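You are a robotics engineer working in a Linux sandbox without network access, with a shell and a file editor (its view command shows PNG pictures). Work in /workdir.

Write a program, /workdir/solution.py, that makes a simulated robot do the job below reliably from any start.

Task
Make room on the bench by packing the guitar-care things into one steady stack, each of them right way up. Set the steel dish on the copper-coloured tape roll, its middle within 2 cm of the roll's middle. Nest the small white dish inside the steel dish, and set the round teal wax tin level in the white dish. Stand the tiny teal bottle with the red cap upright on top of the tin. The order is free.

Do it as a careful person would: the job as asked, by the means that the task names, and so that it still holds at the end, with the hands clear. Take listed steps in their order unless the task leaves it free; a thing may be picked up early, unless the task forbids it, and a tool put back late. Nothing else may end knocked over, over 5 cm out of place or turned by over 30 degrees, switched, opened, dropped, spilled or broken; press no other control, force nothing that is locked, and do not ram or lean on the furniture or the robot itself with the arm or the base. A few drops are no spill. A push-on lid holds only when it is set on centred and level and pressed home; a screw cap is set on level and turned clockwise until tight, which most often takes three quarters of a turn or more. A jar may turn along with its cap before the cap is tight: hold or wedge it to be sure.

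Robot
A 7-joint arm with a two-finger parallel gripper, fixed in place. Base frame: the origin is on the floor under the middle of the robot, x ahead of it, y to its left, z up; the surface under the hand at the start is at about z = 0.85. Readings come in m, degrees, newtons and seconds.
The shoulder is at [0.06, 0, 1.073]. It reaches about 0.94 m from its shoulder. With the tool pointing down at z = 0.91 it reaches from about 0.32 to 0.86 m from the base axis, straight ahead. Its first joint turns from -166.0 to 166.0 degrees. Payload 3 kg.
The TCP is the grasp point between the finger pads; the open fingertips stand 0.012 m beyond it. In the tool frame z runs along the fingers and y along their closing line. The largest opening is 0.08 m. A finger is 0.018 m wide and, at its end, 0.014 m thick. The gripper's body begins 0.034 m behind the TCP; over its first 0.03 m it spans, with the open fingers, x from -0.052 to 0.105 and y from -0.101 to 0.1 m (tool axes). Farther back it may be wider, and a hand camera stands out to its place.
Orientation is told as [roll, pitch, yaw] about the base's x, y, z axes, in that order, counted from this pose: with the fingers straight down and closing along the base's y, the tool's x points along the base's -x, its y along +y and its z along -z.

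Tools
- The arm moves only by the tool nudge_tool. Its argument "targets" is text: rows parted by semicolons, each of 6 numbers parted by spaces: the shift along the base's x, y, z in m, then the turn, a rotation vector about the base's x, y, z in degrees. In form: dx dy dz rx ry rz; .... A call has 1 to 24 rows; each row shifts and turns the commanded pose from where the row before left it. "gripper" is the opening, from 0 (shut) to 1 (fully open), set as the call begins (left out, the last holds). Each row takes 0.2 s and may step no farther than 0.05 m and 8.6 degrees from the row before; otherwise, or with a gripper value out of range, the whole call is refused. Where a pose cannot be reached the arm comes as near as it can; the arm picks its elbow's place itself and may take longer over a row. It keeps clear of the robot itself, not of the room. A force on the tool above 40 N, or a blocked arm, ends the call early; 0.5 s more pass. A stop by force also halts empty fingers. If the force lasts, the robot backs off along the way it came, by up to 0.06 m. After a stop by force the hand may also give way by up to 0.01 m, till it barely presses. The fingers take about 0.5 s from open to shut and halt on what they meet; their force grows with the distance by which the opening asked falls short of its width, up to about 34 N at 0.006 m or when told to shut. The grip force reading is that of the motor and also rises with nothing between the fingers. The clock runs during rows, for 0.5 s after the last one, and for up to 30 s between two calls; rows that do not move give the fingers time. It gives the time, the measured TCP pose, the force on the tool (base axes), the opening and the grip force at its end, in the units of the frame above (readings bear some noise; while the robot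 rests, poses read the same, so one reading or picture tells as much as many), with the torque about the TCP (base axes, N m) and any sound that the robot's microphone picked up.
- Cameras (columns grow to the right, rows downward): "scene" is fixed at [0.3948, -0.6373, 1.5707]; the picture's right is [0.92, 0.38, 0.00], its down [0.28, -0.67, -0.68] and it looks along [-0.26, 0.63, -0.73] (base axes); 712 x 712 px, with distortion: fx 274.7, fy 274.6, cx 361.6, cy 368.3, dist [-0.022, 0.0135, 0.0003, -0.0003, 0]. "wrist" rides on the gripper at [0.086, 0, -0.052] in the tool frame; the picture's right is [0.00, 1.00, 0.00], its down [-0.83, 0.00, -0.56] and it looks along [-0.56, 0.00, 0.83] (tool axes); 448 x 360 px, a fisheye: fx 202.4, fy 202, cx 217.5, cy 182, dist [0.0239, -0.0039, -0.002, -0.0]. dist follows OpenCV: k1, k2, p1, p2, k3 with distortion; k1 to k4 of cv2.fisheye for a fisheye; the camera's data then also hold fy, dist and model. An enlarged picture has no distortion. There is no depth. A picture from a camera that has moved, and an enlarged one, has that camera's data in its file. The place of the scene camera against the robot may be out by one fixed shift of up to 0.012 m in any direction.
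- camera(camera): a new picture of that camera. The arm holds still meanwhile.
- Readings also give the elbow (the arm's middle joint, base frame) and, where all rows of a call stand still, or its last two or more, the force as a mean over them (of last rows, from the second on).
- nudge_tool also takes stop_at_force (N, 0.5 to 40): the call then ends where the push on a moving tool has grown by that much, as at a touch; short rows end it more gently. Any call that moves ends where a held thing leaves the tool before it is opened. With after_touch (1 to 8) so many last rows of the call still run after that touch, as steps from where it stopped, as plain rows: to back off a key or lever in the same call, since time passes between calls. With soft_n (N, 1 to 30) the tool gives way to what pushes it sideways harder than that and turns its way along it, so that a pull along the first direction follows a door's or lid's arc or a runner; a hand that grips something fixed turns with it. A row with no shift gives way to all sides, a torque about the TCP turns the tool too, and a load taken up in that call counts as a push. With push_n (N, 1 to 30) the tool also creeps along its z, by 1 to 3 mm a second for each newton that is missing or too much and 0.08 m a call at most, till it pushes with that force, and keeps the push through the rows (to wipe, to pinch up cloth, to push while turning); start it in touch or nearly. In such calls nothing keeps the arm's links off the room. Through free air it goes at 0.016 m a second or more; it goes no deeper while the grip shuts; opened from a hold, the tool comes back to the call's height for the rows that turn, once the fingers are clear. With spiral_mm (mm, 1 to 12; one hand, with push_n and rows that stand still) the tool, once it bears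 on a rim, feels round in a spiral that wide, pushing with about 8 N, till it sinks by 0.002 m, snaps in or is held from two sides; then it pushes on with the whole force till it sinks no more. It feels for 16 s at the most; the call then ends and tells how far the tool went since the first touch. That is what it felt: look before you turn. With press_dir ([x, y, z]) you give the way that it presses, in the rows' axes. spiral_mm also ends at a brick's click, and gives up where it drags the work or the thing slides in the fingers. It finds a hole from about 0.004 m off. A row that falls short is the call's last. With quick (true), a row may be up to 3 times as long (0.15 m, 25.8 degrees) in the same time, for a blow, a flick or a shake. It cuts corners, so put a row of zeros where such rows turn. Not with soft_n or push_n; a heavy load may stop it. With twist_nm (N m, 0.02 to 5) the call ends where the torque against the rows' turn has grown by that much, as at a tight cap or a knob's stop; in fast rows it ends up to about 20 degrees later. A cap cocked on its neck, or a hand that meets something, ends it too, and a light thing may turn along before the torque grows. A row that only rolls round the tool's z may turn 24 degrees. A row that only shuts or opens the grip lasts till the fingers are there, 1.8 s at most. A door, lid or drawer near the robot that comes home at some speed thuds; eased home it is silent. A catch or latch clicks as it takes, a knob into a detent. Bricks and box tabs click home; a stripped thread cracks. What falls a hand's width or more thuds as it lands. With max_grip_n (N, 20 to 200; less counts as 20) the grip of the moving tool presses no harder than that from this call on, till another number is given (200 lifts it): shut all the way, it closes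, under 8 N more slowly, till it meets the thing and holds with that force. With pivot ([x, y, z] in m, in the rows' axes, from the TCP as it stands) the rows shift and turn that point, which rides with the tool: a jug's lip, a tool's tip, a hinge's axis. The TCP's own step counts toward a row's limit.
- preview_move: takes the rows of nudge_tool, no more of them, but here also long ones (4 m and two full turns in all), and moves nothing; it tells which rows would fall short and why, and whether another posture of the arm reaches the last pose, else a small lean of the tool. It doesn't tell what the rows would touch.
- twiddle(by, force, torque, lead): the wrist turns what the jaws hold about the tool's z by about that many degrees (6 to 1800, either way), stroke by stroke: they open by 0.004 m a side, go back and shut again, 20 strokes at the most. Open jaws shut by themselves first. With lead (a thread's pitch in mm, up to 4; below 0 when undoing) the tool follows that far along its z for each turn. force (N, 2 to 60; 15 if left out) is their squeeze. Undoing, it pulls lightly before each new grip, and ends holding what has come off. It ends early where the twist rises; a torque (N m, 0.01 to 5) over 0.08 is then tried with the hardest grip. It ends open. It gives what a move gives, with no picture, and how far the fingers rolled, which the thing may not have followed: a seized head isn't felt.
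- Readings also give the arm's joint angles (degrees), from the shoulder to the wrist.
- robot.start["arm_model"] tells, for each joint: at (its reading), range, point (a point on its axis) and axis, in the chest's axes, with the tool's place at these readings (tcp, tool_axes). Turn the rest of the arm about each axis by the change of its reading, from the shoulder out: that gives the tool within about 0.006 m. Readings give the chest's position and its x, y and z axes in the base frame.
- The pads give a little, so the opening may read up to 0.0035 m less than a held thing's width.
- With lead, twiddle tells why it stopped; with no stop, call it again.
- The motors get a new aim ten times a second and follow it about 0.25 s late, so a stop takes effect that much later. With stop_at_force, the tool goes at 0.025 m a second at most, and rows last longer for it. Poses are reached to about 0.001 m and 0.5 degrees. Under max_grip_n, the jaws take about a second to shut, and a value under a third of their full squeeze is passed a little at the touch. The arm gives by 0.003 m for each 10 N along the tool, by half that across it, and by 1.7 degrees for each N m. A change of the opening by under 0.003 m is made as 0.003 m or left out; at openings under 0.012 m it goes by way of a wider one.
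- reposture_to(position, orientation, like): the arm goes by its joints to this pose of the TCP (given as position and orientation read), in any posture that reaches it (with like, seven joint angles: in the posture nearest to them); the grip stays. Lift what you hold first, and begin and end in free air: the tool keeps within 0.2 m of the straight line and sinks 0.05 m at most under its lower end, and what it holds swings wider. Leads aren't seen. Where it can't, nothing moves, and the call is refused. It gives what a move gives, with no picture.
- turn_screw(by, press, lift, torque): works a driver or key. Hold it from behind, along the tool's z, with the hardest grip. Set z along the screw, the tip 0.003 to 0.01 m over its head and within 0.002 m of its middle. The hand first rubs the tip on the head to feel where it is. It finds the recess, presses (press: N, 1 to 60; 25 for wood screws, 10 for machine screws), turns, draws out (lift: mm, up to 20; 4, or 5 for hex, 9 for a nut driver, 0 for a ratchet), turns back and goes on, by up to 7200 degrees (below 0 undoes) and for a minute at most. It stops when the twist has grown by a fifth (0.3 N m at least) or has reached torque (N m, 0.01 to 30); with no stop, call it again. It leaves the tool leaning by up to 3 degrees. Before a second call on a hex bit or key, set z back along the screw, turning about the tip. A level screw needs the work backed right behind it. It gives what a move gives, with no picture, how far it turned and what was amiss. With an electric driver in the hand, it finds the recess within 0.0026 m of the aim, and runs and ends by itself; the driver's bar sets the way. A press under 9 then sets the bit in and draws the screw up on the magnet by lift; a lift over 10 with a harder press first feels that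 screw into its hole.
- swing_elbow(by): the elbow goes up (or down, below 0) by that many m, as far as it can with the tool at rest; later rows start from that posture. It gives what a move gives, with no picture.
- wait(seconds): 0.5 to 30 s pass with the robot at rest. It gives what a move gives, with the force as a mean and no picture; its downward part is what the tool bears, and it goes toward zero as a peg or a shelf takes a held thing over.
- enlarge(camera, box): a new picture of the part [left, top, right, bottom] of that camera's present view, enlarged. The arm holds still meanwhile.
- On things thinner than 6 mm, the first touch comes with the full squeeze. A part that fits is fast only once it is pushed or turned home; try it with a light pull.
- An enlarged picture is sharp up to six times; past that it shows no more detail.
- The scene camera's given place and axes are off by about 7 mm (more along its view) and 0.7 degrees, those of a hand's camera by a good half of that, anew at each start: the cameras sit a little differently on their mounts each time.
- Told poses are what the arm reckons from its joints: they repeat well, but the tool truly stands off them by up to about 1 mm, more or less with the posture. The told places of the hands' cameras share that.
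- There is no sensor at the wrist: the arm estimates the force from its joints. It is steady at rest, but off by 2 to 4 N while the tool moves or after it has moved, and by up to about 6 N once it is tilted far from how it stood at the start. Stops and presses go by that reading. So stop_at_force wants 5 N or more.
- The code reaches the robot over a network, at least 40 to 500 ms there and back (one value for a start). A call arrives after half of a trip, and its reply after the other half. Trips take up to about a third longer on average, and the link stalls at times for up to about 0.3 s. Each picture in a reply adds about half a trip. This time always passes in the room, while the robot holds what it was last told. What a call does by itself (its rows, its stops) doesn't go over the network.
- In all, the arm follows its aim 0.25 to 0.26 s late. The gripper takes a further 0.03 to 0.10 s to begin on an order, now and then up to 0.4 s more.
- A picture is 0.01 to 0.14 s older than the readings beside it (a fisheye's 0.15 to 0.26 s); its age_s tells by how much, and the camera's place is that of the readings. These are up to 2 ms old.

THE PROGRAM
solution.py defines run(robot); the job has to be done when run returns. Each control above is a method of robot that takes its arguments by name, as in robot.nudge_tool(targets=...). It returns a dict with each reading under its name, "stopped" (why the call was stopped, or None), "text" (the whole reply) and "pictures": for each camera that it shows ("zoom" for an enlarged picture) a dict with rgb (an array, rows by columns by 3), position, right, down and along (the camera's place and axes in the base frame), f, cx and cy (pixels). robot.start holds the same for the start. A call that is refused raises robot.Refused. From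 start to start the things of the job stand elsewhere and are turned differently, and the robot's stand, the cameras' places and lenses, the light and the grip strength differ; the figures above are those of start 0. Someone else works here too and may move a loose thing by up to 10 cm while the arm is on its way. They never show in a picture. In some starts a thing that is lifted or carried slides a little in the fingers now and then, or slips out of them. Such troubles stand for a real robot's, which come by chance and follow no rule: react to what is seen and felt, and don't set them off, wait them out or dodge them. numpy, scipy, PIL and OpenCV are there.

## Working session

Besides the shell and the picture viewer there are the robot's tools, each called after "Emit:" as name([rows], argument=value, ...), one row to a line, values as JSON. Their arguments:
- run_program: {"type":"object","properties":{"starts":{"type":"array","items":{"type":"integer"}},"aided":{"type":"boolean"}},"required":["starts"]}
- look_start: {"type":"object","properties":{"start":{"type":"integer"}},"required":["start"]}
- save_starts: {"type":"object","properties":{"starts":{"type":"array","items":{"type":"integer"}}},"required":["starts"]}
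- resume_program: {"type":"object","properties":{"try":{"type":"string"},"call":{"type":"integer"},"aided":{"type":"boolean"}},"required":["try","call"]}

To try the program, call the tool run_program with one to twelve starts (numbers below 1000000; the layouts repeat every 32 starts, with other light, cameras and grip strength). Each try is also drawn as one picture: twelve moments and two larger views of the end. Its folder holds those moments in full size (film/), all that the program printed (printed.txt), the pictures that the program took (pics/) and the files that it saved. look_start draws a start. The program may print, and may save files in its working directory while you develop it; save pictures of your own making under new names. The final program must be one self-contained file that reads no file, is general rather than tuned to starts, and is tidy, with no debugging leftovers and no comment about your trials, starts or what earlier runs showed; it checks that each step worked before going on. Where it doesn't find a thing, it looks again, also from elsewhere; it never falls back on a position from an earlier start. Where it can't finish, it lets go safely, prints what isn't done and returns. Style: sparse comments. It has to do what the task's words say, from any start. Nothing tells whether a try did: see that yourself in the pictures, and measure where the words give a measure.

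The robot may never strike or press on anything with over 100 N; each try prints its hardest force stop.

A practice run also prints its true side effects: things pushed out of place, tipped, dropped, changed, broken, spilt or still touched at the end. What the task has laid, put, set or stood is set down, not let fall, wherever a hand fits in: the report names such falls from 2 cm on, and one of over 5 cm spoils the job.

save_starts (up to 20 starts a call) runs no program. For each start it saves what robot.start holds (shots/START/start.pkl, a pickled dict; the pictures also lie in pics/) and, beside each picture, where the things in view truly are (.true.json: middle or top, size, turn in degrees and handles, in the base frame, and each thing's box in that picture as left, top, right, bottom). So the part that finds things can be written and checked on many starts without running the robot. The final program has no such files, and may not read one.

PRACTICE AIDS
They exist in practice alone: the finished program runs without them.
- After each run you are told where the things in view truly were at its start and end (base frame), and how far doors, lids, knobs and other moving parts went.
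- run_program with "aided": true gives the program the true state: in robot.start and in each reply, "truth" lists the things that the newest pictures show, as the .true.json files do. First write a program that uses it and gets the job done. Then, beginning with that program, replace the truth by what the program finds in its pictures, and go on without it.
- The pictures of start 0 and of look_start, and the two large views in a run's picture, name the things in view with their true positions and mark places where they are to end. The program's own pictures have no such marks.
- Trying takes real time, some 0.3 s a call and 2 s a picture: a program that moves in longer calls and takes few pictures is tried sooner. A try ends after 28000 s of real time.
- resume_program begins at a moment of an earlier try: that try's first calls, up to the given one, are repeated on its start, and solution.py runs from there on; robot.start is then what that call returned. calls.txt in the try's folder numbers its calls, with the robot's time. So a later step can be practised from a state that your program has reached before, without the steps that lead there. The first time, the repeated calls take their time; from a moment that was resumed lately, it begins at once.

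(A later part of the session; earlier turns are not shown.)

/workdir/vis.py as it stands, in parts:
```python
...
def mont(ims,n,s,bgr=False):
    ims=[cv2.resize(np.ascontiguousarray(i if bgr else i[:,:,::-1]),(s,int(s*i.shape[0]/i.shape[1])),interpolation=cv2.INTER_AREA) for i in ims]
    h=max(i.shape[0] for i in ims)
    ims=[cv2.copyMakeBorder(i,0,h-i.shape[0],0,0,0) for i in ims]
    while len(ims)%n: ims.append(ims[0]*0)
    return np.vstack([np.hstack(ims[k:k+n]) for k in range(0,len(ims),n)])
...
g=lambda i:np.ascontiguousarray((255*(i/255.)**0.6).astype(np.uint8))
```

```bash
cd /workdir; cat base.py vis.py bench.py; ls runs; ls runs/011_start31; grep -n "left the tool" -B6 -A6 runs/011_start{10,15,31}/printed.txt | cut -c1-260 | head -150
```

```text
import numpy as np, cv2, pickle
from scipy.spatial.transform import Rotation as Rot
VERB=True
DOWN = np.diag([-1.0, 1.0, -1.0])
def Rz(a): return Rot.from_euler('z', a, degrees=True).as_matrix()
def Ry(a): return Rot.from_euler('y', a, degrees=True).as_matrix()
def Rx(a): return Rot.from_euler('x', a, degrees=True).as_matrix()
def pose(r):
    return np.array(r['position']), Rot.from_euler('xyz', r['orientation'], degrees=True).as_matrix() @ DOWN
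def rows_to(p0,R0,p1,R1,step=0.045,turn=8.0):
    rv=Rot.from_matrix(R1@R0.T).as_rotvec(degrees=True)
    n=max(1,int(np.ceil(max(np.linalg.norm(p1-p0)/step,np.linalg.norm(rv)/turn))))
    return [np.r_[(p1-p0)/n,rv/n]]*n
def txt(rows): return '; '.join(' '.join('%.5f'%v for v in r) for r in rows)
def project(pic,P):
    P=np.atleast_2d(P)-pic['position']
    c=P@np.array([pic['right'],pic['down'],pic['along']]).T
    f=np.array([pic['f'],pic.get('fy',pic['f'])]); c0=np.array([pic['cx'],pic['cy']])
    if pic.get('model')=='fisheye':
        r=np.hypot(c[:,0],c[:,1]); th=np.arctan2(r,c[:,2]); k=pic['dist']
        td=th*(1+k[0]*th**2+k[1]*th**4+k[2]*th**6+k[3]*th**8)
        return c[:,:2]*(td/np.maximum(r,1e-9))[:,None]*f+c0
    x=c[:,:2]/c[:,2:]
    if pic.get('dist') is not None:
        k1,k2,p1,p2,k3=pic['dist']; r2=(x**2).sum(1)
        g=1+k1*r2+k2*r2**2+k3*r2**3
        x=np.c_[x[:,0]*g+2*p1*x[:,0]*x[:,1]+p2*(r2+2*x[:,0]**2), x[:,1]*g+p1*(r2+2*x[:,1]**2)+2*p2*x[:,0]*x[:,1]]
    return x*f+c0
class A:
    def __init__(s,robot):
        s.robot=robot; s.r=robot.start; s.log=[]; s.cmd=pose(s.r)
    def go(s,p,R,step=0.045,**k):
        p0,R0=s.cmd; p=np.array(p,float); rows=rows_to(p0,R0,p,R,step); s.cmd=(p,R)
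        while rows:
            s.r=s.robot.nudge_tool(targets=txt(rows[:24]),**k); rows=rows[24:]
            if s.r['stopped']: print('stopped',s.r['stopped']); s.cmd=pose(s.r); break
        p1,R1=pose(s.r)
        if VERB: print('go',np.round(p,4),'err',np.round((p1-p)*1000,1),np.round(Rot.from_matrix(R1@R.T).as_rotvec(degrees=True),2),s.r['joint angles'],s.r['contact_force'],s.r['opening'],s.r['clock'])
        return s.r
    def pic(s,cam,tag):
        r=s.robot.camera(camera=cam); p=r['pictures'][cam]; s.log.append((tag,p,{k:v for k,v in s.r.items() if k!='pictures'},r.get('truth'))); return p
    def zoom(s,cam,ref,P,half,tag):
        u=project(ref,P)[0]
        box=[int(u[0]-half),int(u[1]-half),int(u[0]+half),int(u[1]+half)]
        try: r=s.robot.enlarge(camera=cam,box=box)
        except s.robot.Refused as e: print('refused',tag,box,e); return
        p=r['pictures']['zoom']; s.log.append((tag,p,{k:v for k,v in s.r.items() if k!='pictures'},r.get('truth'))); return r
    def save(s): pickle.dump(s.log,open('log.pkl','wb'))
import cv2,numpy as np,pickle
def mont(ims,n,s,bgr=False):
    ims=[cv2.resize(np.ascontiguousarray(i if bgr else i[:,:,::-1]),(s,int(s*i.shape[0]/i.shape[1])),interpolation=cv2.INTER_AREA) for i in ims]
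    h=max(i.shape[0] for i in ims)
    ims=[cv2.copyMakeBorder(i,0,h-i.shape[0],0,0,0) for i in ims]
    while len(ims)%n: ims.append(ims[0]*0)
    return np.vstack([np.hstack(ims[k:k+n]) for k in range(0,len(ims),n)])
from base import *
def boxedges(lo,hi):
    import itertools
    C=np.array(list(itertools.product(*zip(lo,hi)))); return [(C[i],C[j]) for i in range(8) for j in range(i) if bin(i^j).count('1')==1]
def seg(im,pic,A,B,col,s=1):
    P=np.linspace(A,B,12); d=(P-pic['position'])@pic['along']
    if (d<0.01).any(): return
    u=project(pic,P)*s+(s-1)/2; cv2.polylines(im,[np.clip(u*16,-1e6,1e6).astype(np.int32)],False,col,1,cv2.LINE_AA,4)
def circ(im,pic,c,n,r,col,s=1):
    n=np.array(n,float)/np.linalg.norm(n); a=np.cross(n,[0.1,0.9,0.3]); a/=np.linalg.norm(a); b=np.cross(n,a)
    t=np.linspace(0,2*np.pi,80)[:,None]; P=c+r*(np.cos(t)*a+np.sin(t)*b)
    if ((P-pic['position'])@pic['along']<0.01).any(): return
    u=project(pic,P)*s+(s-1)/2; cv2.polylines(im,[np.clip(u*16,-1e6,1e6).astype(np.int32)],False,col,1,cv2.LINE_AA,4)
g=lambda i:np.ascontiguousarray((255*(i/255.)**0.6).astype(np.uint8))
import pickle,json,numpy as np
def truth(i):
    T={}
    for c in ['scene','wrist']:
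        for t in json.load(open(f'shots/{i}/pics/000_{c}.true.json'))['things']:
            T[t['name']]=t
    return T
if __name__=='__main__':
    A={}
    for i in range(32):
        T=truth(i)
        if 'small oil bottle' not in T: continue
        b=T['small oil bottle']; yaw=b['yaw']; c=np.array(b['centre'])
        a=np.radians(yaw); R=np.array([[np.cos(a),np.sin(a),0],[-np.sin(a),np.cos(a),0],[0,0,1]])
        o=R@(np.array([0.06,0,0])-c)
        s=pickle.load(open(f'shots/{i}/start.pkl','rb'))
        cam=R@(s['pictures']['scene']['position']-c)
        print(i,yaw,'shoulder',np.round(o[:2],3),'d',round(np.hypot(*o[:2]),3),'cam',np.round(cam,2), [ (np.round((R@(np.array(T[n]['centre'])-c))[:2],2).tolist(), round(np.hypot(T[n]['centre'][0]-0.06,T[n]['centre'][1]),2).item()) for n in ['roll of copper tape','steel parts dish','small oil dish','wax tin']])
        for n,t in T.items():
            p=R@(np.array(t['centre'])-c); p[2]=t['centre'][2]
            A.setdefault(n,[]).append((p,t,yaw))
    for n,l in A.items():
        P=np.array([x[0] for x in l]); t=l[0][1]
        print(n,len(l),np.round(P.mean(0),3),np.round(P.std(0),3),t.get('size'),t.get('foot_top_z'),t.get('top_z'),t.get('yaw',0)-l[0][2],t.get('tilt'))
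003_start2
004_start2
005_start3
006_start25
009_start2
010_start20
010_start25
011_start1
011_start10
011_start15
011_start29
011_start31
011_start9
calls.txt
film
film.png
log.pkl
pics
printed.txt
solution.py
runs/011_start10/printed.txt-162-  #117 175.3 {'gripper': 0.0} [0.4781, 0.6076, 0.9036] [0.2, 13.9, -139.3] op 0.0139 F [1.4, -1.0, 0.2] q [58.0, 38.0, -2.0, 93.0, -5.0, 36.0, -161.0]   
runs/011_start10/printed.txt-163-put
runs/011_start10/printed.txt-164-easiest     
runs/011_start10/printed.txt-165-  pose [0.5454, -0.0722, 0.9628] [19.1, 0.2, 14.0, 0.0]
runs/011_start10/printed.txt-166-  #118 178.0 {} [0.4783, 0.6078, 0.9838] [0.2, 13.9, -139.3] op 0.0139 F [1.6, -0.8, -1.4] q [56.0, 32.0, -0.0, 91.0, -5.0, 45.0, -161.0]   
runs/011_start10/printed.txt-167-  #119 181.0 {} [0.2795, 0.4402, 0.9828] [0.2, 13.9, -139.4] op 0.0131 F [2.0, -0.7, -0.1] q [60.0, -7.0, 4.0, 145.0, -10.0, 30.0, -148.0]   
runs/011_start10/printed.txt:168:  #120 182.9 {} [0.3422, 0.3194, 0.9832] [0.1, 13.9, 173.1] op 0.0 F [0.1, 0.0, -0.4] q [50.0, -16.0, 1.0, 153.0, -19.0, 38.0, -107.0] stopped in row 7: the held thing left the tool; the commanded pose is   
runs/011_start10/printed.txt:169:Setback: stopped in row 7: the held thing left the tool; the commanded pose is now the measured one
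runs/011_start10/printed.txt-170-recover
runs/011_start10/printed.txt-171-  #121 184.5 {} [0.3354, 0.3202, 1.0123] [0.2, 14.0, 173.2] op 0.0 F [1.3, -1.2, -0.8] q [52.0, -20.0, 1.0, 152.0, -17.0, 43.0, -109.0]   
runs/011_start10/printed.txt-172-  #122 185.5 {} [0.3354, 0.3201, 1.0121] [0.2, 14.0, 173.2] op 0.0 F [1.4, -1.3, -0.9] q [52.0, -20.0, 1.0, 152.0, -17.0, 43.0, -109.0]   
runs/011_start10/printed.txt-173-step
runs/011_start10/printed.txt-174-pick oil bottle
runs/011_start10/printed.txt-175-find oil bottle
--
runs/011_start10/printed.txt-201-  #148 223.0 {'stop_at_force': 7} [0.326, 0.3431, 0.8981] [-0.1, 14.3, -138.2] op 0.024 F [1.9, -0.3, 0.8] q [62.0, -3.0, -11.0, 158.0, -14.0, 11.0, -158.0]   
runs/011_start10/printed.txt-202-  #149 224.2 {'gripper': 0.0} [0.326, 0.3431, 0.898] [0.0, 14.3, -138.2] op 0.0131 F [1.9, -0.5, 0.8] q [62.0, -3.0, -11.0, 158.0, -14.0, 11.0, -158.0]   
runs/011_start10/printed.txt-203-put
runs/011_start10/printed.txt-204-easiest     
runs/011_start10/printed.txt-205-  pose [0.5453, -0.0724, 0.9623] [20.3, -0.0, 14.4, 0.0]
runs/011_start10/printed.txt-206-  #150 226.5 {} [0.3253, 0.343, 0.9831] [-0.1, 14.2, -138.2] op 0.0131 F [1.9, -0.7, -0.8] q [62.0, -18.0, -11.0, 156.0, -12.0, 27.0, -160.0]   
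runs/011_start10/printed.txt:207:  #151 229.3 {} [0.407, 0.1896, 0.9828] [0.0, 14.3, 143.2] op 0.0 F [1.2, 0.8, -0.3] q [34.0, -21.0, -2.0, 156.0, -21.0, 41.0, -95.0] stopped in row 11: the held thing left the tool; the commanded pose is  {'heard': 'thud'}
runs/011_start10/printed.txt:208:Setback: stopped in row 11: the held thing left the tool; the commanded pose is now the measured one
runs/011_start10/printed.txt-209-recover
runs/011_start10/printed.txt-210-  #152 230.9 {} [0.401, 0.1941, 1.0122] [0.0, 14.3, 143.2] op 0.0 F [2.1, -1.2, -0.7] q [35.0, -25.0, -1.0, 155.0, -19.0, 47.0, -96.0]   
runs/011_start10/printed.txt-211-  #153 231.9 {} [0.4011, 0.194, 1.0121] [0.0, 14.3, 143.2] op 0.0 F [2.0, -1.2, -0.6] q [35.0, -25.0, -1.0, 155.0, -19.0, 47.0, -96.0]   
runs/011_start10/printed.txt-212-step
runs/011_start10/printed.txt-213-pick oil bottle
runs/011_start10/printed.txt-214-find oil bottle
--
runs/011_start15/printed.txt-98-  #70 109.0 {'stop_at_force': 7} [0.0054, 0.5282, 0.8816] [-0.3, -0.1, 100.0] op 0.08 F [0.7, -0.4, 0.0] q [40.0, 25.0, 55.0, 130.0, -33.0, 40.0, 19.0]   
runs/011_start15/printed.txt-99-  #71 110.7 {'gripper': 0.0} [0.0055, 0.5284, 0.8818] [-0.4, -0.1, 100.0] op 0.0657 F [0.5, 0.4, 1.1] q [40.0, 25.0, 55.0, 130.0, -33.0, 40.0, 19.0]   
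runs/011_start15/printed.txt-100-put
runs/011_start15/printed.txt-101-easiest     
runs/011_start15/printed.txt-102-  pose [0.6543, 0.4401, 0.9103] [3.5, -0.2, -0.6, 0.0]
runs/011_start15/printed.txt-103-  #72 113.0 {} [0.0052, 0.5283, 0.9398] [-0.4, 0.0, 100.0] op 0.0657 F [0.7, -0.6, 0.0] q [33.0, 17.0, 64.0, 129.0, -23.0, 45.0, 12.0]   
runs/011_start15/printed.txt:104:  #73 115.6 {} [0.2422, 0.4961, 0.9392] [0.0, -0.4, 73.9] op 0.0 F [1.3, -1.2, -0.1] q [13.0, 13.0, 57.0, 130.0, -16.0, 43.0, 8.0] stopped in row 10: the held thing left the tool; the commanded pose is  
runs/011_start15/printed.txt:105:Setback: stopped in row 10: the held thing left the tool; the commanded pose is now the measured one
runs/011_start15/printed.txt-106-recover
runs/011_start15/printed.txt-107-  #74 117.2 {} [0.2418, 0.4961, 0.9691] [-0.1, -0.5, 73.9] op 0.0 F [-0.2, -2.0, -1.9] q [11.0, 8.0, 60.0, 130.0, -10.0, 46.0, 3.0]   
runs/011_start15/printed.txt-108-  #75 118.4 {} [0.2419, 0.4959, 1.0103] [-0.1, -0.5, 73.9] op 0.0 F [1.6, -0.5, 0.2] q [8.0, 1.0, 62.0, 128.0, -1.0, 52.0, -3.0]   
runs/011_start15/printed.txt-109-step
runs/011_start15/printed.txt-110-pick white dish
runs/011_start15/printed.txt-111-find white dish
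--
runs/011_start15/printed.txt-133-  #93 143.4 {'stop_at_force': 12} [0.1878, 0.5078, 0.902] [0.2, 0.0, 100.0] op 0.0798 F [-1.1, -1.1, 1.8] q [24.0, 18.0, 51.0, 132.0, -22.0, 39.0, -9.0]   
runs/011_start15/printed.txt-134-  #94 145.0 {'stop_at_force': 7} [0.1879, 0.5077, 0.8819] [0.2, -0.1, 100.1] op 0.0798 F [-0.3, -1.1, 2.6] q [26.0, 20.0, 48.0, 132.0, -25.0, 37.0, -7.0]   
runs/011_start15/printed.txt-135-  #95 146.8 {'gripper': 0.0} [0.188, 0.5076, 0.882] [0.2, 0.0, 100.0] op 0.0657 F [-0.1, -1.1, 2.3] q [26.0, 20.0, 48.0, 132.0, -25.0, 37.0, -7.0]   
runs/011_start15/printed.txt-136-put
runs/011_start15/printed.txt-137-easiest     
runs/011_start15/printed.txt-138-  pose [0.6552, 0.4407, 0.911] [13.5, 0.3, -0.5, 0.0]
runs/011_start15/printed.txt:139:  #96 148.6 {} [0.1875, 0.5081, 0.938] [0.1, -0.3, 100.2] op 0.0158 F [1.2, -1.1, 1.8] q [20.0, 12.0, 56.0, 132.0, -14.0, 42.0, -14.0] stopped in row 4: the held thing left the tool; the commanded pose is   
runs/011_start15/printed.txt:140:Setback: stopped in row 4: the held thing left the tool; the commanded pose is now the measured one
runs/011_start15/printed.txt-141-recover
runs/011_start15/printed.txt-142-  #97 149.8 {} [0.1879, 0.5082, 0.9619] [0.2, -0.2, 100.0] op 0.0 F [-0.8, -0.9, -1.5] q [18.0, 8.0, 58.0, 131.0, -9.0, 45.0, -18.0]   
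runs/011_start15/printed.txt-143-  #98 150.8 {} [0.1883, 0.5071, 0.9618] [0.2, -0.2, 100.0] op 0.0 F [-0.4, 0.6, -0.9] q [18.0, 8.0, 58.0, 131.0, -9.0, 45.0, -18.0]   
runs/011_start15/printed.txt-144-  #99 154.8 {'stop_at_force': 5} [0.1882, 0.5077, 0.9032] [0.2, 0.3, 100.1] op 0.0 F [-1.2, -1.9, -0.1] q [24.0, 17.0, 51.0, 132.0, -21.0, 40.0, -9.0] stopped in row 17: the force on the tool changed by as much as was ask  
runs/011_start15/printed.txt-145-  #100 156.2 {'gripper': 1.0} [0.1882, 0.5077, 0.9032] [0.2, 0.3, 100.1] op 0.0798 F [-1.2, -1.7, -0.2] q [24.0, 17.0, 51.0, 132.0, -21.0, 40.0, -9.0]   
runs/011_start15/printed.txt-146-  #101 157.7 {} [0.1876, 0.5075, 0.933] [0.2, 0.3, 100.1] op 0.0798 F [-0.2, -0.6, -1.4] q [21.0, 13.0, 54.0, 131.0, -15.0, 43.0, -14.0]   
--
runs/011_start15/printed.txt-208-  #144 218.8 {'stop_at_force': 12} [0.0696, 0.4136, 0.9039] [0.0, -0.1, 80.1] op 0.0697 F [1.7, 1.0, 1.2] q [19.0, -15.0, 73.0, 152.0, 26.0, 34.0, -10.0]   
runs/011_start15/printed.txt-209-  #145 220.3 {'stop_at_force': 7} [0.0691, 0.4136, 0.8843] [0.0, -0.1, 79.7] op 0.0697 F [1.0, -2.9, 0.7] q [10.0, -10.0, 82.0, 153.0, 20.0, 30.0, -5.0]   
runs/011_start15/printed.txt-210-  #146 222.0 {'gripper': 0.0} [0.0691, 0.4135, 0.8842] [-0.1, -0.1, 79.7] op 0.0467 F [0.9, -3.1, 0.5] q [10.0, -10.0, 82.0, 153.0, 20.0, 30.0, -5.0]   
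runs/011_start15/printed.txt-211-put
runs/011_start15/printed.txt-212-easiest     
runs/011_start15/printed.txt-213-  pose [0.657, 0.4364, 0.9181] [23.5, -0.1, -0.4, 0.0]
runs/011_start15/printed.txt:214:  #147 224.2 {} [0.0689, 0.4131, 0.9477] [-0.2, 0.0, 79.7] op 0.0 F [-0.5, -2.0, 1.5] q [28.0, -23.0, 63.0, 151.0, 30.0, 44.0, -13.0] stopped in row 5: the held thing left the tool; the commanded pose is   
runs/011_start15/printed.txt:215:Setback: stopped in row 5: the held thing left the tool; the commanded pose is now the measured one
runs/011_start15/printed.txt-216-recover
runs/011_start15/printed.txt-217-  #148 225.8 {} [0.0691, 0.4133, 0.9779] [-0.2, 0.1, 79.7] op 0.0 F [1.5, -2.3, -0.2] q [31.0, -28.0, 58.0, 149.0, 30.0, 51.0, -14.0]   
runs/011_start15/printed.txt-218-  #149 226.8 {} [0.0688, 0.4137, 1.0094] [-0.2, 0.1, 79.7] op 0.0 F [0.5, -0.4, 0.5] q [33.0, -31.0, 54.0, 147.0, 30.0, 57.0, -14.0]   
runs/011_start15/printed.txt-219-step
runs/011_start15/printed.txt-220-pick wax tin
runs/011_start15/printed.txt-221-find wax tin
--
runs/011_start15/printed.txt-278-  #192 294.0 {'gripper': 0.0} [0.0572, 0.8679, 0.9041] [0.1, 22.6, -94.0] op 0.0139 F [1.2, -1.6, 0.7] q [79.0, 68.0, 26.0, 46.0, -32.0, 48.0, -165.0]   
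runs/011_start15/printed.txt-279-put
runs/011_start15/printed.txt-280-easiest     
runs/011_start15/printed.txt-281-  pose [0.6565, 0.4377, 0.9631] [69.7, -0.0, 22.5, 0.0]
runs/011_start15/printed.txt-282-  #193 296.7 {} [0.0574, 0.8682, 0.9832] [0.1, 22.6, -94.0] op 0.0139 F [2.3, 0.0, -0.1] q [79.0, 63.0, 27.0, 44.0, -30.0, 55.0, -166.0]   
runs/011_start15/printed.txt-283-  #194 299.8 {} [0.0378, 0.6093, 0.9833] [0.4, 22.9, -93.6] op 0.0139 F [-0.3, -0.2, -1.4] q [55.0, 12.0, 36.0, 128.0, -24.0, 21.0, -156.0]   
runs/011_start15/printed.txt:284:  #195 304.6 {} [0.5395, 0.4699, 0.9836] [0.0, 22.4, 133.7] op 0.0 F [-0.4, 0.7, 0.7] q [46.0, 28.0, 5.0, 93.0, -27.0, 64.0, -70.0] stopped in row 22: the held thing left the tool; the commanded pose is  
runs/011_start15/printed.txt:285:Setback: stopped in row 22: the held thing left the tool; the commanded pose is now the measured one
runs/011_start15/printed.txt-286-recover
runs/011_start15/printed.txt-287-  #196 306.2 {} [0.5315, 0.4784, 1.0113] [-0.1, 22.5, 133.8] op 0.0 F [3.1, 0.7, 0.9] q [47.0, 26.0, 5.0, 92.0, -27.0, 68.0, -71.0]   
runs/011_start15/printed.txt-288-  #197 307.1 {} [0.5317, 0.4783, 1.011] [-0.1, 22.5, 133.8] op 0.0 F [3.2, 0.7, 0.9] q [47.0, 26.0, 5.0, 92.0, -27.0, 68.0, -71.0]   
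runs/011_start15/printed.txt-289-step
runs/011_start15/printed.txt-290-pick oil bottle
runs/011_start15/printed.txt-291-find oil bottle
--
runs/011_start31/printed.txt-55-  #39 54.3 {'stop_at_force': 12} [0.2834, 0.2941, 0.8973] [-20.0, 0.2, 69.9] op 0.0262 F [0.9, 1.6, 0.5] q [-6.0, -28.0, 74.0, 164.0, 18.0, 25.0, -19.0]   
runs/011_start31/printed.txt-56-  #40 55.9 {'stop_at_force': 7} [0.2906, 0.2918, 0.8784] [-20.0, -0.2, 69.9] op 0.0262 F [-0.4, 0.9, 0.3] q [-14.0, -25.0, 81.0, 164.0, 15.0, 20.0, -17.0]   
runs/011_start31/printed.txt-57-  #41 57.1 {'gripper': 0.0} [0.291, 0.2914, 0.879] [-20.5, -0.3, 69.8] op 0.0036 F [1.7, -0.1, 2.9] q [-14.0, -26.0, 81.0, 164.0, 15.0, 20.0, -17.0]   
runs/011_start31/printed.txt-58-put
runs/011_start31/printed.txt-59-easiest     
runs/011_start31/printed.txt-60-  pose [0.4696, 0.1924, 0.8946] [4.6, -20.4, -0.3, 0.0]
runs/011_start31/printed.txt:61:  #42 59.2 {} [0.2897, 0.2917, 0.9371] [-19.9, -0.3, 69.9] op 0.0 F [-0.2, 1.6, 0.0] q [3.0, -34.0, 63.0, 163.0, 19.0, 32.0, -23.0] stopped in row 5: the held thing left the tool; the commanded pose is   
runs/011_start31/printed.txt:62:Setback: stopped in row 5: the held thing left the tool; the commanded pose is now the measured one
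runs/011_start31/printed.txt-63-recover
runs/011_start31/printed.txt-64-  #43 60.8 {} [0.2797, 0.2949, 0.9648] [-19.9, -0.3, 69.9] op 0.0 F [-0.2, 0.5, 0.9] q [9.0, -38.0, 58.0, 162.0, 20.0, 39.0, -24.0]   
runs/011_start31/printed.txt-65-  #44 62.0 {} [0.2795, 0.2948, 1.0102] [-19.9, -0.3, 69.9] op 0.0 F [0.4, 1.2, 1.0] q [12.0, -44.0, 51.0, 159.0, 18.0, 48.0, -26.0]   
runs/011_start31/printed.txt-66-step
runs/011_start31/printed.txt-67-pick steel dish
runs/011_start31/printed.txt-68-find steel dish
--
runs/011_start31/printed.txt-166-  #114 162.5 {'stop_at_force': 7} [0.052, 0.5132, 0.8829] [0.0, -0.2, 119.8] op 0.0699 F [-0.4, 0.2, -0.9] q [-33.0, -21.0, 125.0, 134.0, 29.0, 37.0, -49.0]   
runs/011_start31/printed.txt-167-  #115 163.7 {'gripper': 0.0} [0.0519, 0.5131, 0.883] [0.0, -0.2, 119.8] op 0.0469 F [-0.4, 0.2, -0.9] q [-33.0, -21.0, 125.0, 134.0, 29.0, 37.0, -49.0]   
runs/011_start31/printed.txt-168-put
runs/011_start31/printed.txt-169-easiest     
runs/011_start31/printed.txt-170-  pose [0.4872, 0.1538, 0.9181] [20.0, -0.0, -0.6, 0.0]
runs/011_start31/printed.txt-171-  #116 166.1 {} [0.0512, 0.5134, 0.9526] [0.0, -0.2, 119.8] op 0.0469 F [-1.8, -0.2, -0.3] q [-21.0, -10.0, 112.0, 133.0, 14.0, 44.0, -39.0]   
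runs/011_start31/printed.txt:172:  #117 168.5 {} [0.2197, 0.3754, 0.9524] [0.1, -0.4, 92.7] op 0.0 F [-0.9, 0.1, 0.1] q [-52.0, 28.0, 116.0, 151.0, -34.0, 47.0, -1.0] stopped in row 9: the held thing left the tool; the commanded pose is   
runs/011_start31/printed.txt:173:Setback: stopped in row 9: the held thing left the tool; the commanded pose is now the measured one
runs/011_start31/printed.txt-174-recover
runs/011_start31/printed.txt-175-  #118 170.1 {} [0.2198, 0.3752, 0.9827] [0.1, -0.3, 92.7] op 0.0 F [-0.6, 1.3, 0.2] q [-54.0, 32.0, 120.0, 150.0, -34.0, 53.0, -0.0]   
runs/011_start31/printed.txt-176-  #119 171.1 {} [0.2196, 0.3748, 1.0104] [0.1, -0.3, 92.7] op 0.0 F [-1.1, 1.2, -0.3] q [-56.0, 35.0, 124.0, 148.0, -34.0, 58.0, 0.0]   
runs/011_start31/printed.txt-177-step
runs/011_start31/printed.txt-178-pick wax tin
runs/011_start31/printed.txt-179-find wax tin
--
runs/011_start31/printed.txt-247-  #175 256.8 {'gripper': 0.0} [0.4418, 0.7139, 0.9048] [0.3, 14.0, -139.3] op 0.0139 F [0.4, 0.0, 0.2] q [30.0, 71.0, 63.0, 62.0, -71.0, 67.0, -133.0]   
runs/011_start31/printed.txt-248-put
runs/011_start31/printed.txt-249-easiest     
runs/011_start31/printed.txt-250-  pose [0.4893, 0.1553, 0.9627] [20.8, 0.3, 14.1, 0.0]
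runs/011_start31/printed.txt-251-  #176 259.4 {} [0.4419, 0.7142, 0.9826] [0.3, 14.0, -139.3] op 0.0139 F [0.9, 0.1, -0.8] q [31.0, 66.0, 65.0, 59.0, -66.0, 73.0, -136.0]   
runs/011_start31/printed.txt-252-  #177 262.4 {} [0.2419, 0.549, 0.9826] [0.3, 14.0, -139.5] op 0.0135 F [0.3, 0.3, -0.5] q [-4.0, 46.0, 86.0, 122.0, -67.0, 61.0, -106.0]   
runs/011_start31/printed.txt:253:  #178 266.7 {} [0.4403, 0.2333, 0.9822] [0.5, 14.1, 77.4] op 0.0 F [-0.5, 1.2, 1.1] q [-61.0, 30.0, 100.0, 134.0, -39.0, 71.0, -14.0] stopped in row 20: the held thing left the tool; the commanded pose is  
runs/011_start31/printed.txt:254:Setback: stopped in row 20: the held thing left the tool; the commanded pose is now the measured one
runs/011_start31/printed.txt-255-recover
runs/011_start31/printed.txt-256-  #179 268.3 {} [0.4419, 0.2403, 1.0111] [0.5, 14.1, 77.4] op 0.0 F [0.2, 0.4, 1.0] q [-62.0, 30.0, 104.0, 131.0, -37.0, 75.0, -15.0]   
runs/011_start31/printed.txt-257-  #180 269.2 {} [0.442, 0.2403, 1.0111] [0.5, 14.1, 77.4] op 0.0 F [0.2, 0.5, 1.1] q [-62.0, 30.0, 104.0, 131.0, -37.0, 75.0, -15.0]   
runs/011_start31/printed.txt-258-step
runs/011_start31/printed.txt-259-pick oil bottle
runs/011_start31/printed.txt-260-find oil bottle
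```

```bash
cd /workdir; python3 - <<'E'
import pickle,glob,numpy as np
for d in sorted(glob.glob('runs/01[01]_*')):
    L=pickle.load(open(d+'/log.pkl','rb'))
    out=[]
    for e in L:
        for f in e.get('fits',[]):
            if np.isscalar(f[6]) and f[6]==0.003:
                out.append((f[0][:5],e['n'],np.round((f[3]-f[1])*1000,1).tolist(),round(float(np.degrees(np.arccos(min(1,f[2]@f[4])))),1),round(f[5],2),e['op']))
    print(d)
    for o in out: print('   ',o)
E
grep -h "left the tool" runs/0*/printed.txt | grep "#" | cut -c1-120; cat runs/011_start15/calls.txt | sed -n 70,76p | cut -c1-400
```

```text
runs/010_start20
    ('steel', 32, [-0.9, -0.7, -0.9], 0.6, 0.73, 0.0042)
    ('steel', 36, [0.3, -0.3, -0.2], 0.1, 0.72, 0.0042)
    ('white', 89, [-0.0, -0.7, -0.5], 0.5, 0.76, 0.0658)
    ('white', 92, [-0.1, -0.0, -0.3], 0.3, 0.67, 0.0658)
    ('wax t', 115, [0.3, -0.4, -3.6], 0.6, 0.82, 0.0462)
    ('wax t', 118, [-0.2, 0.4, -0.1], 0.3, 0.76, 0.0462)
    ('oil b', 142, [-1.0, 0.3, -1.5], 0.7, 0.79, 0.0133)
    ('oil b', 145, [0.2, 0.2, 0.5], 0.5, 0.81, 0.0129)
runs/010_start25
    ('steel', 32, [-0.7, 0.0, -2.0], 1.4, 0.75, 0.0025)
    ('steel', 37, [2.4, 0.4, -0.5], 0.7, 0.75, 0.0025)
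    ('white', 59, [0.9, 0.4, 0.2], 0.4, 0.72, 0.0655)
    ('white', 64, [-0.7, -0.3, 0.3], 0.9, 0.7, 0.0655)
    ('wax t', 87, [0.3, 0.8, 0.1], 0.3, 0.79, 0.047)
    ('wax t', 90, [-0.5, -0.2, -0.1], 0.4, 0.74, 0.047)
    ('oil b', 115, [1.9, 1.0, -0.5], 1.0, 0.8, 0.014)
    ('oil b', 118, [-0.5, 0.2, -0.1], 0.6, 0.83, 0.0137)
runs/011_start1
    ('steel', 32, [1.2, -0.4, -1.5], 1.8, 0.81, 0.0029)
    ('steel', 37, [0.5, 0.1, -0.0], 0.1, 0.82, 0.0029)
    ('white', 61, [0.4, -0.1, -0.5], 0.2, 0.73, 0.0651)
    ('white', 64, [0.1, 0.4, 0.4], 0.2, 0.7, 0.0651)
    ('wax t', 99, [0.4, -0.6, 1.0], 0.3, 0.83, 0.0467)
    ('wax t', 104, [-0.7, -0.2, -0.1], 0.0, 0.7, 0.0467)
    ('oil b', 131, [0.3, -1.3, -0.9], 0.4, 0.84, 0.0136)
    ('oil b', 134, [0.0, -0.1, -0.1], 0.0, 0.83, 0.0136)
runs/011_start10
    ('steel', 33, [0.4, 0.6, -1.5], 2.0, 0.86, 0.004)
    ('steel', 38, [-0.1, 0.2, 0.3], 0.0, 0.81, 0.004)
    ('white', 61, [0.4, -0.8, -0.1], 0.3, 0.79, 0.0653)
    ('white', 66, [-0.4, -0.1, -0.1], 0.2, 0.78, 0.0653)
    ('wax t', 91, [0.9, -0.4, 0.5], 0.3, 0.85, 0.0467)
    ('wax t', 94, [-0.3, 0.0, -0.0], 0.3, 0.83, 0.0467)
runs/011_start15
    ('steel', 48, [-0.6, 0.2, -1.0], 1.5, 0.72, 0.0042)
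    ('steel', 52, [-0.2, 0.9, 0.0], 0.2, 0.73, 0.0042)
    ('white', 121, [0.8, -2.2, 2.3], 4.5, 0.79, 0.0652)
    ('white', 125, [1.0, -1.0, 1.8], 2.9, 0.69, 0.0648)
    ('wax t', 168, [-0.3, 0.6, 0.1], 0.3, 0.85, 0.0467)
    ('wax t', 173, [-0.2, -0.0, -0.2], 0.1, 0.76, 0.0467)
runs/011_start29
    ('steel', 30, [0.3, -0.7, -1.7], 1.4, 0.82, 0.0025)
    ('steel', 34, [0.3, -0.5, -0.4], 0.2, 0.74, 0.0025)
    ('white', 55, [-0.7, 0.6, -0.2], 0.3, 0.86, 0.0662)
    ('white', 59, [0.1, 0.0, 0.4], 0.6, 0.76, 0.0662)
    ('wax t', 81, [0.2, -0.4, -0.3], 0.1, 0.85, 0.0468)
    ('wax t', 86, [0.1, -0.1, 0.4], 0.1, 0.75, 0.0468)
    ('oil b', 110, [0.3, -0.9, -0.4], 0.8, 0.82, 0.0139)
    ('oil b', 115, [-0.3, -0.1, 0.1], 0.1, 0.85, 0.0139)
runs/011_start31
    ('steel', 62, [-1.4, 1.4, -1.5], 2.2, 0.85, 0.0027)
    ('steel', 67, [1.4, -0.2, -0.5], 0.5, 0.84, 0.0027)
    ('white', 90, [-2.0, 2.4, 0.3], 4.8, 0.72, 0.065)
    ('white', 93, [-0.5, -0.4, 0.4], 0.3, 0.77, 0.065)
    ('wax t', 150, [-0.2, 0.4, -0.1], 0.3, 0.83, 0.0469)
    ('wax t', 155, [-0.5, 0.1, 0.5], 0.3, 0.75, 0.0469)
runs/011_start9
    ('steel', 44, [-1.7, 0.6, -0.6], 2.1, 0.82, 0.0034)
    ('steel', 47, [1.3, -0.0, -0.3], 0.3, 0.8, 0.0034)
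    ('white', 70, [-0.5, 2.2, 2.1], 4.3, 0.81, 0.065)
    ('white', 75, [0.4, -0.3, -0.4], 0.0, 0.69, 0.065)
    ('wax t', 100, [0.5, 0.4, -5.3], 0.8, 0.83, 0.0463)
  #70 104.9 {} [0.3356, -0.2825, 0.9399] [0.1, -0.3, -43.2] op 0.0 F [0.1, 1.1, -0.3] q [-76.0, -16.0, 32.0, 156.0, 14.0
  #120 182.9 {} [0.3422, 0.3194, 0.9832] [0.1, 13.9, 173.1] op 0.0 F [0.1, 0.0, -0.4] q [50.0, -16.0, 1.0, 153.0, -19.0,
  #151 229.3 {} [0.407, 0.1896, 0.9828] [0.0, 14.3, 143.2] op 0.0 F [1.2, 0.8, -0.3] q [34.0, -21.0, -2.0, 156.0, -21.0,
  #73 115.6 {} [0.2422, 0.4961, 0.9392] [0.0, -0.4, 73.9] op 0.0 F [1.3, -1.2, -0.1] q [13.0, 13.0, 57.0, 130.0, -16.0, 
  #96 148.6 {} [0.1875, 0.5081, 0.938] [0.1, -0.3, 100.2] op 0.0158 F [1.2, -1.1, 1.8] q [20.0, 12.0, 56.0, 132.0, -14.0
  #147 224.2 {} [0.0689, 0.4131, 0.9477] [-0.2, 0.0, 79.7] op 0.0 F [-0.5, -2.0, 1.5] q [28.0, -23.0, 63.0, 151.0, 30.0,
  #195 304.6 {} [0.5395, 0.4699, 0.9836] [0.0, 22.4, 133.7] op 0.0 F [-0.4, 0.7, 0.7] q [46.0, 28.0, 5.0, 93.0, -27.0, 6
  #42 59.2 {} [0.2897, 0.2917, 0.9371] [-19.9, -0.3, 69.9] op 0.0 F [-0.2, 1.6, 0.0] q [3.0, -34.0, 63.0, 163.0, 19.0, 3
  #117 168.5 {} [0.2197, 0.3754, 0.9524] [0.1, -0.4, 92.7] op 0.0 F [-0.9, 0.1, 0.1] q [-52.0, 28.0, 116.0, 151.0, -34.0
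  #178 266.7 {} [0.4403, 0.2333, 0.9822] [0.5, 14.1, 77.4] op 0.0 F [-0.5, 1.2, 1.1] q [-61.0, 30.0, 100.0, 134.0, -39.0
  #104 158.6 {'stop_at_force': 5} [0.7097, 0.4285, 0.9381] [0.2, 0.7, 49.6] op 0.0 F [0.2, -0.7, -1.0] q [37.0, 54.0, -6
70 109.0 s nudge_tool
71 110.7 s nudge_tool
72 113.0 s nudge_tool
73 115.6 s nudge_tool
74 117.2 s nudge_tool
75 118.4 s nudge_tool
76 120.6 s nudge_tool
```

```bash
cd /workdir; cat clear.py | head -80; cat tclr.py | head -40; python3 - <<'E'
import json
for t in json.load(open('shots/0/pics/000_scene.true.json'))['things']: print({k:v for k,v in t.items() if k!='box'})
E
```

```text
from base import *
def grid(lo,hi,s=0.003):
    ax=[np.linspace(a,b,max(2,int(abs(b-a)/s)+1)) for a,b in zip(lo,hi)]
    G=np.array(np.meshgrid(*ax)).reshape(3,-1).T
    m=np.zeros(len(G),bool)
    for k in range(3): m|=(G[:,k]==ax[k][0])|(G[:,k]==ax[k][-1])
    return G[m]
def hand(op):
    cam=grid((-0.012,)*3,(0.012,)*3)@Ry(-34).T+[0.086+0.56*0.013,0,-0.052-0.83*0.013]
    return dict(body=np.vstack([grid((-0.018,-0.101,-0.05),(0.018,0.101,-0.034),0.005),grid((-0.027,-0.103,-0.11),(0.027,0.103,-0.05),0.005)]),box=grid((-0.052,-0.015,-0.085),(-0.03,0.015,-0.036)),cam=cam,
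      fing=np.vstack([grid((-0.009,s*op/2,-0.034),(0.009,s*(op/2+0.014),0.012),0.002) for s in (1,-1)]))
def dbox(P,lo,hi):
    q=np.maximum(np.array(lo)-P,P-np.array(hi)); return np.linalg.norm(np.maximum(q,0),axis=1)+np.minimum(q.max(1),0)
def dcyl(P,c,ax,r,h):
    d=P-c; z=d@ax; rr=np.linalg.norm(d-z[:,None]*ax,axis=1); q=np.c_[rr-r,abs(z)-h]; return np.linalg.norm(np.maximum(q,0),axis=1)+np.minimum(q.max(1),0)
ta=np.array([np.cos(np.radians(106))*0.985,np.sin(np.radians(106))*0.985,0.174])
OB=dict(fan=lambda P:dcyl(P,np.array([-0.175,0.045,0.985]),np.array([0.636,-0.636,0.43])/0.997,0.096,0.034),neck=lambda P:dbox(P,(-0.15,-0.092,0.89),(0.25,-0.044,0.910)),
 tool=lambda P:dcyl(P,np.array([0.034,0.027,0.881]),ta,0.0165,0.057),ball=lambda P:np.linalg.norm(P-[-0.01,-0.021,0.894],axis=1)-0.007,rag=lambda P:dbox(P,(-0.12,-0.2,0.85),(-0.0,-0.105,0.908)),
 switch=lambda P:np.linalg.norm(P-[0.029,0.045,0.901],axis=1)-0.006)
if __name__=='__main__':
  H=hand(0.028)
  for flip in (180,0):
    for t in (0,10,15,20,24):
      for az in (65,76,90,100,110,120):
        R=Rz(az)@Ry(-t)@Rz(flip)@DOWN
        tcp=np.array([0,0,0.894])-R[:,2]*0.006
        out=[]
        for o,f in OB.items():
            d={k:f(tcp+P@R.T).min() for k,P in H.items()}; k=min(d,key=d.get)
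            if d[k]<0.015: out.append('%s/%s %.1f'%(o,k,d[k]*1000))
        print(flip,t,az,out)
from clear import *
OB['amp']=lambda P:dbox(P,(-0.15,0.17,0.85),(0.3,0.4,1.1))
H=hand(0.028)
H['wrist']=grid((-0.045,-0.045,-0.26),(0.045,0.045,-0.11),0.01)
for t in (12,15,22):
  for az in (80,86,92):
    R=Rz(az)@Ry(-t)@Rz(180)@DOWN; p=np.array([0,0,0.897])-R[:,2]*0.006
    out={}
    for tag,path in (('in',[p-s*R[:,2] for s in np.linspace(0,0.25,12)]),('up',[p+[0,0,s] for s in np.linspace(0,0.1,8)]),('back',[p+[0,-s,0.09] for s in np.linspace(0,0.3,8)])):
        for o,f in OB.items():
            d=min(f(q+P@R.T).min() for q in path for P in H.values())
            if d<0.03: out[tag+' '+o]=round(d*1000)
    print(t,az,out)
{'name': 'steel parts dish', 'centre': [0.325, 0.33, 0.865], 'size': [0.1, 0.098, 0.03], 'yaw': -64.0, 'tilt': 0, 'foot_top_z': [0.85, 0.88]}
{'name': 'roll of copper tape', 'centre': [0.503, 0.219, 0.862], 'size': [0.09, 0.09, 0.025], 'yaw': -23.0, 'tilt': 0, 'foot_top_z': [0.85, 0.875]}
{'name': 'small oil dish', 'centre': [0.158, 0.372, 0.864], 'size': [0.068, 0.066, 0.029], 'yaw': -134.0, 'tilt': 0, 'foot_top_z': [0.85, 0.879]}
{'name': 'wax tin', 'centre': [0.255, 0.482, 0.865], 'size': [0.048, 0.048, 0.03], 'yaw': 23.0, 'tilt': 0, 'foot_top_z': [0.85, 0.88]}
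{'name': 'small oil bottle', 'centre': [0.514, 0.644, 0.878], 'size': [0.023, 0.023, 0.046], 'yaw': -45.0, 'tilt': 0, 'foot_top_z': [0.855, 0.901]}
{'name': 'stained rag', 'centre': [0.376, 0.582, 0.88], 'corners': [[0.369, 0.661, 0.853], [0.299, 0.635, 0.854], [0.397, 0.49, 0.855], [0.455, 0.535, 0.857]], 'top_z': 0.908, 'own_corners': [[0.299, 0.635, 0.854], [0.397, 0.49, 0.855], [0.455, 0.535, 0.857], [0.369, 0.661, 0.853]], 'lies_open': 0.71}
{'name': 'low e tuning key', 'centre': [0.269, 0.71, 0.884], 'handles': [[0.269, 0.71, 0.884]], 'moves': 'turns', 'axis': [-0.71, -0.71, 0.0], 'pivot': [0.284, 0.725, 0.884], 'now': 0.0, 'shut_open': [0.0, 360.0]}
{'name': 'neck rest', 'centre': [0.458, 0.602, 0.877], 'size': [0.089, 0.109, 0.049], 'yaw': -45.0, 'tilt': 0, 'foot_top_z': [0.853, 0.901]}
{'name': 'a string tuning key', 'centre': [0.246, 0.738, 0.884], 'handles': [[0.246, 0.738, 0.884]], 'moves': 'turns', 'axis': [-0.71, -0.71, 0.0], 'pivot': [0.261, 0.753, 0.884], 'now': 0.0, 'shut_open': [0.0, 360.0]}
{'name': 'truss rod wrench', 'centre': [0.49, 0.481, 0.858], 'size': [0.103, 0.032, 0.008], 'yaw': -45.0, 'tilt': 0, 'foot_top_z': [0.854, 0.862]}
{'name': 'fan rotor', 'centre': [0.422, 0.798, 0.985], 'moves': 'turns', 'axis': [0.0, -0.9, 0.43], 'pivot': [0.422, 0.777, 0.995], 'now': -0.0, 'shut_open': [0.0, 360.0]}
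{'name': 'fan head', 'centre': [0.422, 0.8, 0.985], 'moves': 'turns', 'axis': [1.0, 0.0, 0.0], 'pivot': [0.422, 0.8, 0.984], 'now': 0.0, 'shut_open': [-20.0, 20.0]}
{'name': 'd string tuning key', 'centre': [0.223, 0.766, 0.884], 'handles': [[0.223, 0.766, 0.884]], 'moves': 'turns', 'axis': [-0.71, -0.71, 0.0], 'pivot': [0.238, 0.781, 0.884], 'now': 0.0, 'shut_open': [0.0, 360.0]}
{'name': 'black bench mat', 'centre': [0.423, 0.683, 0.851], 'size': [0.972, 0.351, 0.003], 'yaw': -45.0, 'tilt': 0, 'foot_top_z': [0.85, 0.853]}
{'name': 'yellow duster', 'centre': [0.016, 0.608, 0.851], 'corners': [[0.198, 0.604, 0.851], [0.016, 0.791, 0.851], [-0.175, 0.61, 0.851], [0.007, 0.423, 0.851]], 'top_z': 0.852, 'own_corners': [[-0.175, 0.61, 0.851], [0.007, 0.423, 0.851], [0.198, 0.604, 0.851], [0.016, 0.791, 0.851]], 'lies_open': 1.0}
{'name': 'cordless rotary tool', 'centre': [0.557, 0.639, 0.881], 'size': [0.033, 0.033, 0.114], 'yaw': 151.0, 'tilt': 80, 'foot_top_z': [0.855, 0.908]}
```

```bash
cd /workdir; cat > showlog.py <<'E'
import sys,pickle,cv2,numpy as np
from vis import mont,g
def load(d):
    L=pickle.load(open(f'runs/{d}/log.pkl','rb'))
    for e in L: e['pic']['rgb']=cv2.imdecode(e['pic']['rgb'],1)[:,:,::-1].copy()
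    return L
if __name__=='__main__':
    L=load(sys.argv[1])
    if len(sys.argv)==2:
        print([(i,e['cam'][0],e['n']) for i,e in enumerate(L)])
    else:
        idx=[int(a) for a in sys.argv[4:]]
        ims=[]
        for i in idx:
            im=g(L[i]['pic']['rgb']); cv2.putText(im,str(i),(5,25),0,0.8,(255,255,0),2); ims.append(im)
        cv2.imwrite('v/m.png',mont(ims,int(sys.argv[2]),int(sys.argv[3])))
E
python3 showlog.py 011_start31; python3 showlog.py 011_start10; python3 showlog.py 011_start15
```

```text
[(0, 'w', 3), (1, 'z', 4), (2, 'z', 6), (3, 'z', 8), (4, 'z', 10), (5, 'w', 15), (6, 'z', 16), (7, 'z', 18), (8, 'z', 20), (9, 'z', 22), (10, 'z', 24), (11, 'z', 26), (12, 'w', 29), (13, 'z', 30), (14, 'z', 34), (15, 'z', 37), (16, 'w', 47), (17, 'z', 48), (18, 'z', 52), (19, 'z', 55), (20, 'z', 62), (21, 'z', 67), (22, 'z', 71), (23, 'w', 75), (24, 'z', 76), (25, 'z', 80), (26, 'z', 82), (27, 'z', 90), (28, 'z', 93), (29, 'z', 97), (30, 'w', 101), (31, 'z', 102), (32, 'z', 106), (33, 'z', 110), (34, 'w', 122), (35, 'w', 125), (36, 'w', 128), (37, 'z', 129), (38, 'w', 132), (39, 's', 133), (40, 'w', 136), (41, 'z', 137), (42, 'z', 141), (43, 'z', 144), (44, 'z', 150), (45, 'z', 155), (46, 'z', 159), (47, 'w', 164), (48, 'z', 165), (49, 'z', 169), (50, 'z', 172), (51, 'w', 183), (52, 'w', 186), (53, 'z', 187), (54, 'w', 190), (55, 's', 191), (56, 'w', 194), (57, 'z', 195), (58, 'w', 198), (59, 'w', 201), (60, 's', 202), (61, 'w', 205), (62, 's', 206), (63, 'w', 209), (64, 's', 210), (65, 'w', 216), (66, 'w', 219), (67, 'z', 220), (68, 'w', 223), (69, 's', 224), (70, 'w', 227), (71, 'z', 228), (72, 'w', 231), (73, 's', 232), (74, 'w', 235), (75, 's', 236), (76, 'w', 239), (77, 'w', 243), (78, 's', 244), (79, 'w', 250), (80, 'w', 253), (81, 'z', 254), (82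, 'w', 257), (83, 's', 258), (84, 'w', 261), (85, 'z', 262), (86, 'w', 265), (87, 'w', 268), (88, 's', 269), (89, 'w', 272), (90, 's', 273), (91, 'w', 276), (92, 's', 277), (93, 'w', 283), (94, 'w', 286), (95, 'z', 287)]
[(0, 'w', 3), (1, 'z', 4), (2, 'z', 6), (3, 'z', 8), (4, 'z', 10), (5, 'z', 12), (6, 'z', 14), (7, 'w', 17), (8, 'z', 18), (9, 'z', 22), (10, 'z', 25), (11, 'z', 33), (12, 'z', 38), (13, 'z', 42), (14, 'w', 46), (15, 'z', 47), (16, 'z', 51), (17, 'z', 54), (18, 'z', 61), (19, 'z', 66), (20, 'z', 70), (21, 'w', 74), (22, 'z', 75), (23, 'z', 79), (24, 'z', 83), (25, 'z', 91), (26, 'z', 94), (27, 'z', 98), (28, 'w', 103), (29, 'z', 104), (30, 'z', 108), (31, 'z', 112), (32, 'w', 125), (33, 'z', 126), (34, 'z', 127), (35, 'w', 130), (36, 'z', 131), (37, 'z', 132), (38, 'w', 135), (39, 's', 136), (40, 'w', 139), (41, 'z', 140), (42, 'z', 144), (43, 'z', 146), (44, 'w', 156), (45, 'z', 157), (46, 'w', 160), (47, 'w', 163), (48, 'z', 164), (49, 'z', 165), (50, 'w', 168), (51, 's', 169), (52, 'w', 172), (53, 'z', 173), (54, 'w', 176), (55, 'z', 177), (56, 'z', 178), (57, 'w', 181), (58, 's', 182), (59, 'w', 185), (60, 's', 186), (61, 'w', 189), (62, 's', 190), (63, 'w', 194), (64, 'z', 195), (65, 'z', 196), (66, 'z', 197), (67, 'w', 202), (68, 'z', 203), (69, 'w', 206), (70, 'w', 209), (71, 'z', 210), (72, 'w', 213), (73, 's', 214), (74, 'w', 217), (75, 'z', 218), (76, 'w', 221), (77, 'z', 222), (78, 'z', 223), (79, 'w', 226), (80, 's', 227), (81, 'w', 230), (82, 's', 231), (83, 'w', 234), (84, 'w', 238), (85, 's', 239), (86, 'w', 243), (87, 'w', 248), (88, 'z', 249), (89, 'w', 252), (90, 'w', 255), (91, 'w', 258), (92, 's', 259), (93, 'w', 262), (94, 'z', 263), (95, 'w', 266), (96, 's', 267), (97, 'w', 270), (98, 'z', 271), (99, 'z', 272), (100, 'z', 273), (101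, 'w', 276), (102, 's', 277), (103, 'w', 280), (104, 'z', 281), (105, 'z', 282), (106, 'z', 283), (107, 'w', 287), (108, 's', 288), (109, 'w', 292), (110, 'z', 293), (111, 'z', 294), (112, 'w', 299), (113, 'z', 300), (114, 'w', 303), (115, 'w', 306), (116, 'z', 307), (117, 'z', 308), (118, 'z', 309), (119, 'w', 312), (120, 's', 313), (121, 'w', 316), (122, 'z', 317), (123, 'w', 320), (124, 'z', 321), (125, 'z', 322), (126, 'w', 325), (127, 's', 326), (128, 'w', 329), (129, 'z', 330), (130, 'z', 331), (131, 'w', 334), (132, 's', 335), (133, 'w', 338), (134, 'z', 339), (135, 'z', 340), (136, 'w', 344), (137, 's', 345), (138, 'w', 350), (139, 'z', 351), (140, 'w', 354), (141, 'w', 357), (142, 'z', 358), (143, 'w', 361), (144, 's', 362), (145, 'w', 365), (146, 'z', 366), (147, 'w', 369), (148, 'z', 370), (149, 'w', 373), (150, 's', 374), (151, 'w', 377), (152, 's', 378), (153, 'w', 381), (154, 's', 382), (155, 'w', 386), (156, 'z', 387), (157, 'z', 388), (158, 'z', 389), (159, 'w', 392), (160, 'z', 393), (161, 'z', 394), (162, 'z', 395), (163, 'w', 400), (164, 'z', 401), (165, 'w', 404), (166, 'w', 407), (167, 'z', 408), (168, 'w', 411), (169, 's', 412), (170, 'w', 415), (171, 'z', 416), (172, 'w', 419), (173, 's', 420), (174, 'w', 423), (175, 'z', 424), (176, 'w', 427), (177, 's', 428), (178, 'w', 431), (179, 's', 432), (180, 'w', 436), (181, 'z', 437)]
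[(0, 'w', 3), (1, 'z', 4), (2, 'z', 6), (3, 'z', 8), (4, 'z', 10), (5, 'z', 12), (6, 'z', 14), (7, 'w', 19), (8, 'z', 20), (9, 'z', 22), (10, 'z', 24), (11, 'z', 26), (12, 'z', 28), (13, 'z', 30), (14, 'w', 33), (15, 'z', 34), (16, 'z', 38), (17, 'z', 40), (18, 'z', 48), (19, 'z', 52), (20, 'z', 56), (21, 'w', 60), (22, 'z', 61), (23, 'z', 65), (24, 'z', 67), (25, 'w', 78), (26, 'z', 79), (27, 'z', 80), (28, 'w', 83), (29, 'z', 84), (30, 'z', 88), (31, 'z', 92), (32, 'w', 105), (33, 'z', 106), (34, 'z', 110), (35, 'z', 114), (36, 'z', 121), (37, 'z', 125), (38, 'z', 129), (39, 'w', 133), (40, 'z', 134), (41, 'z', 138), (42, 'z', 142), (43, 'w', 152), (44, 'z', 153), (45, 'z', 157), (46, 'z', 161), (47, 'z', 168), (48, 'z', 173), (49, 'z', 177), (50, 'w', 182), (51, 'z', 183), (52, 'z', 187), (53, 'z', 189), (54, 'w', 200), (55, 'z', 201), (56, 'w', 204), (57, 'w', 207), (58, 's', 208), (59, 'w', 211), (60, 'z', 212), (61, 'w', 215), (62, 's', 216), (63, 'w', 219), (64, 's', 220), (65, 'w', 223), (66, 'z', 224), (67, 'w', 227), (68, 's', 228), (69, 'w', 234), (70, 'w', 237), (71, 'w', 240), (72, 's', 241), (73, 'w', 244), (74, 'z', 245), (75, 'w', 248), (76, 's', 249), (77, 'w', 252), (78, 's', 253), (79, 'w', 256), (80, 'z', 257), (81, 'w', 260), (82, 's', 261), (83, 'w', 267), (84, 'w', 270), (85, 'w', 273), (86, 's', 274), (87, 'w', 277), (88, 'z', 278), (89, 'w', 281), (90, 's', 282), (91, 'w', 285), (92, 's', 286), (93, 'w', 289), (94, 'z', 290), (95, 'w', 293), (96, 's', 294)]
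```

```bash
cd /workdir; python3 showlog.py 011_start31 3 560 47 48 49 50 51 58
```

```text
(no output)
```

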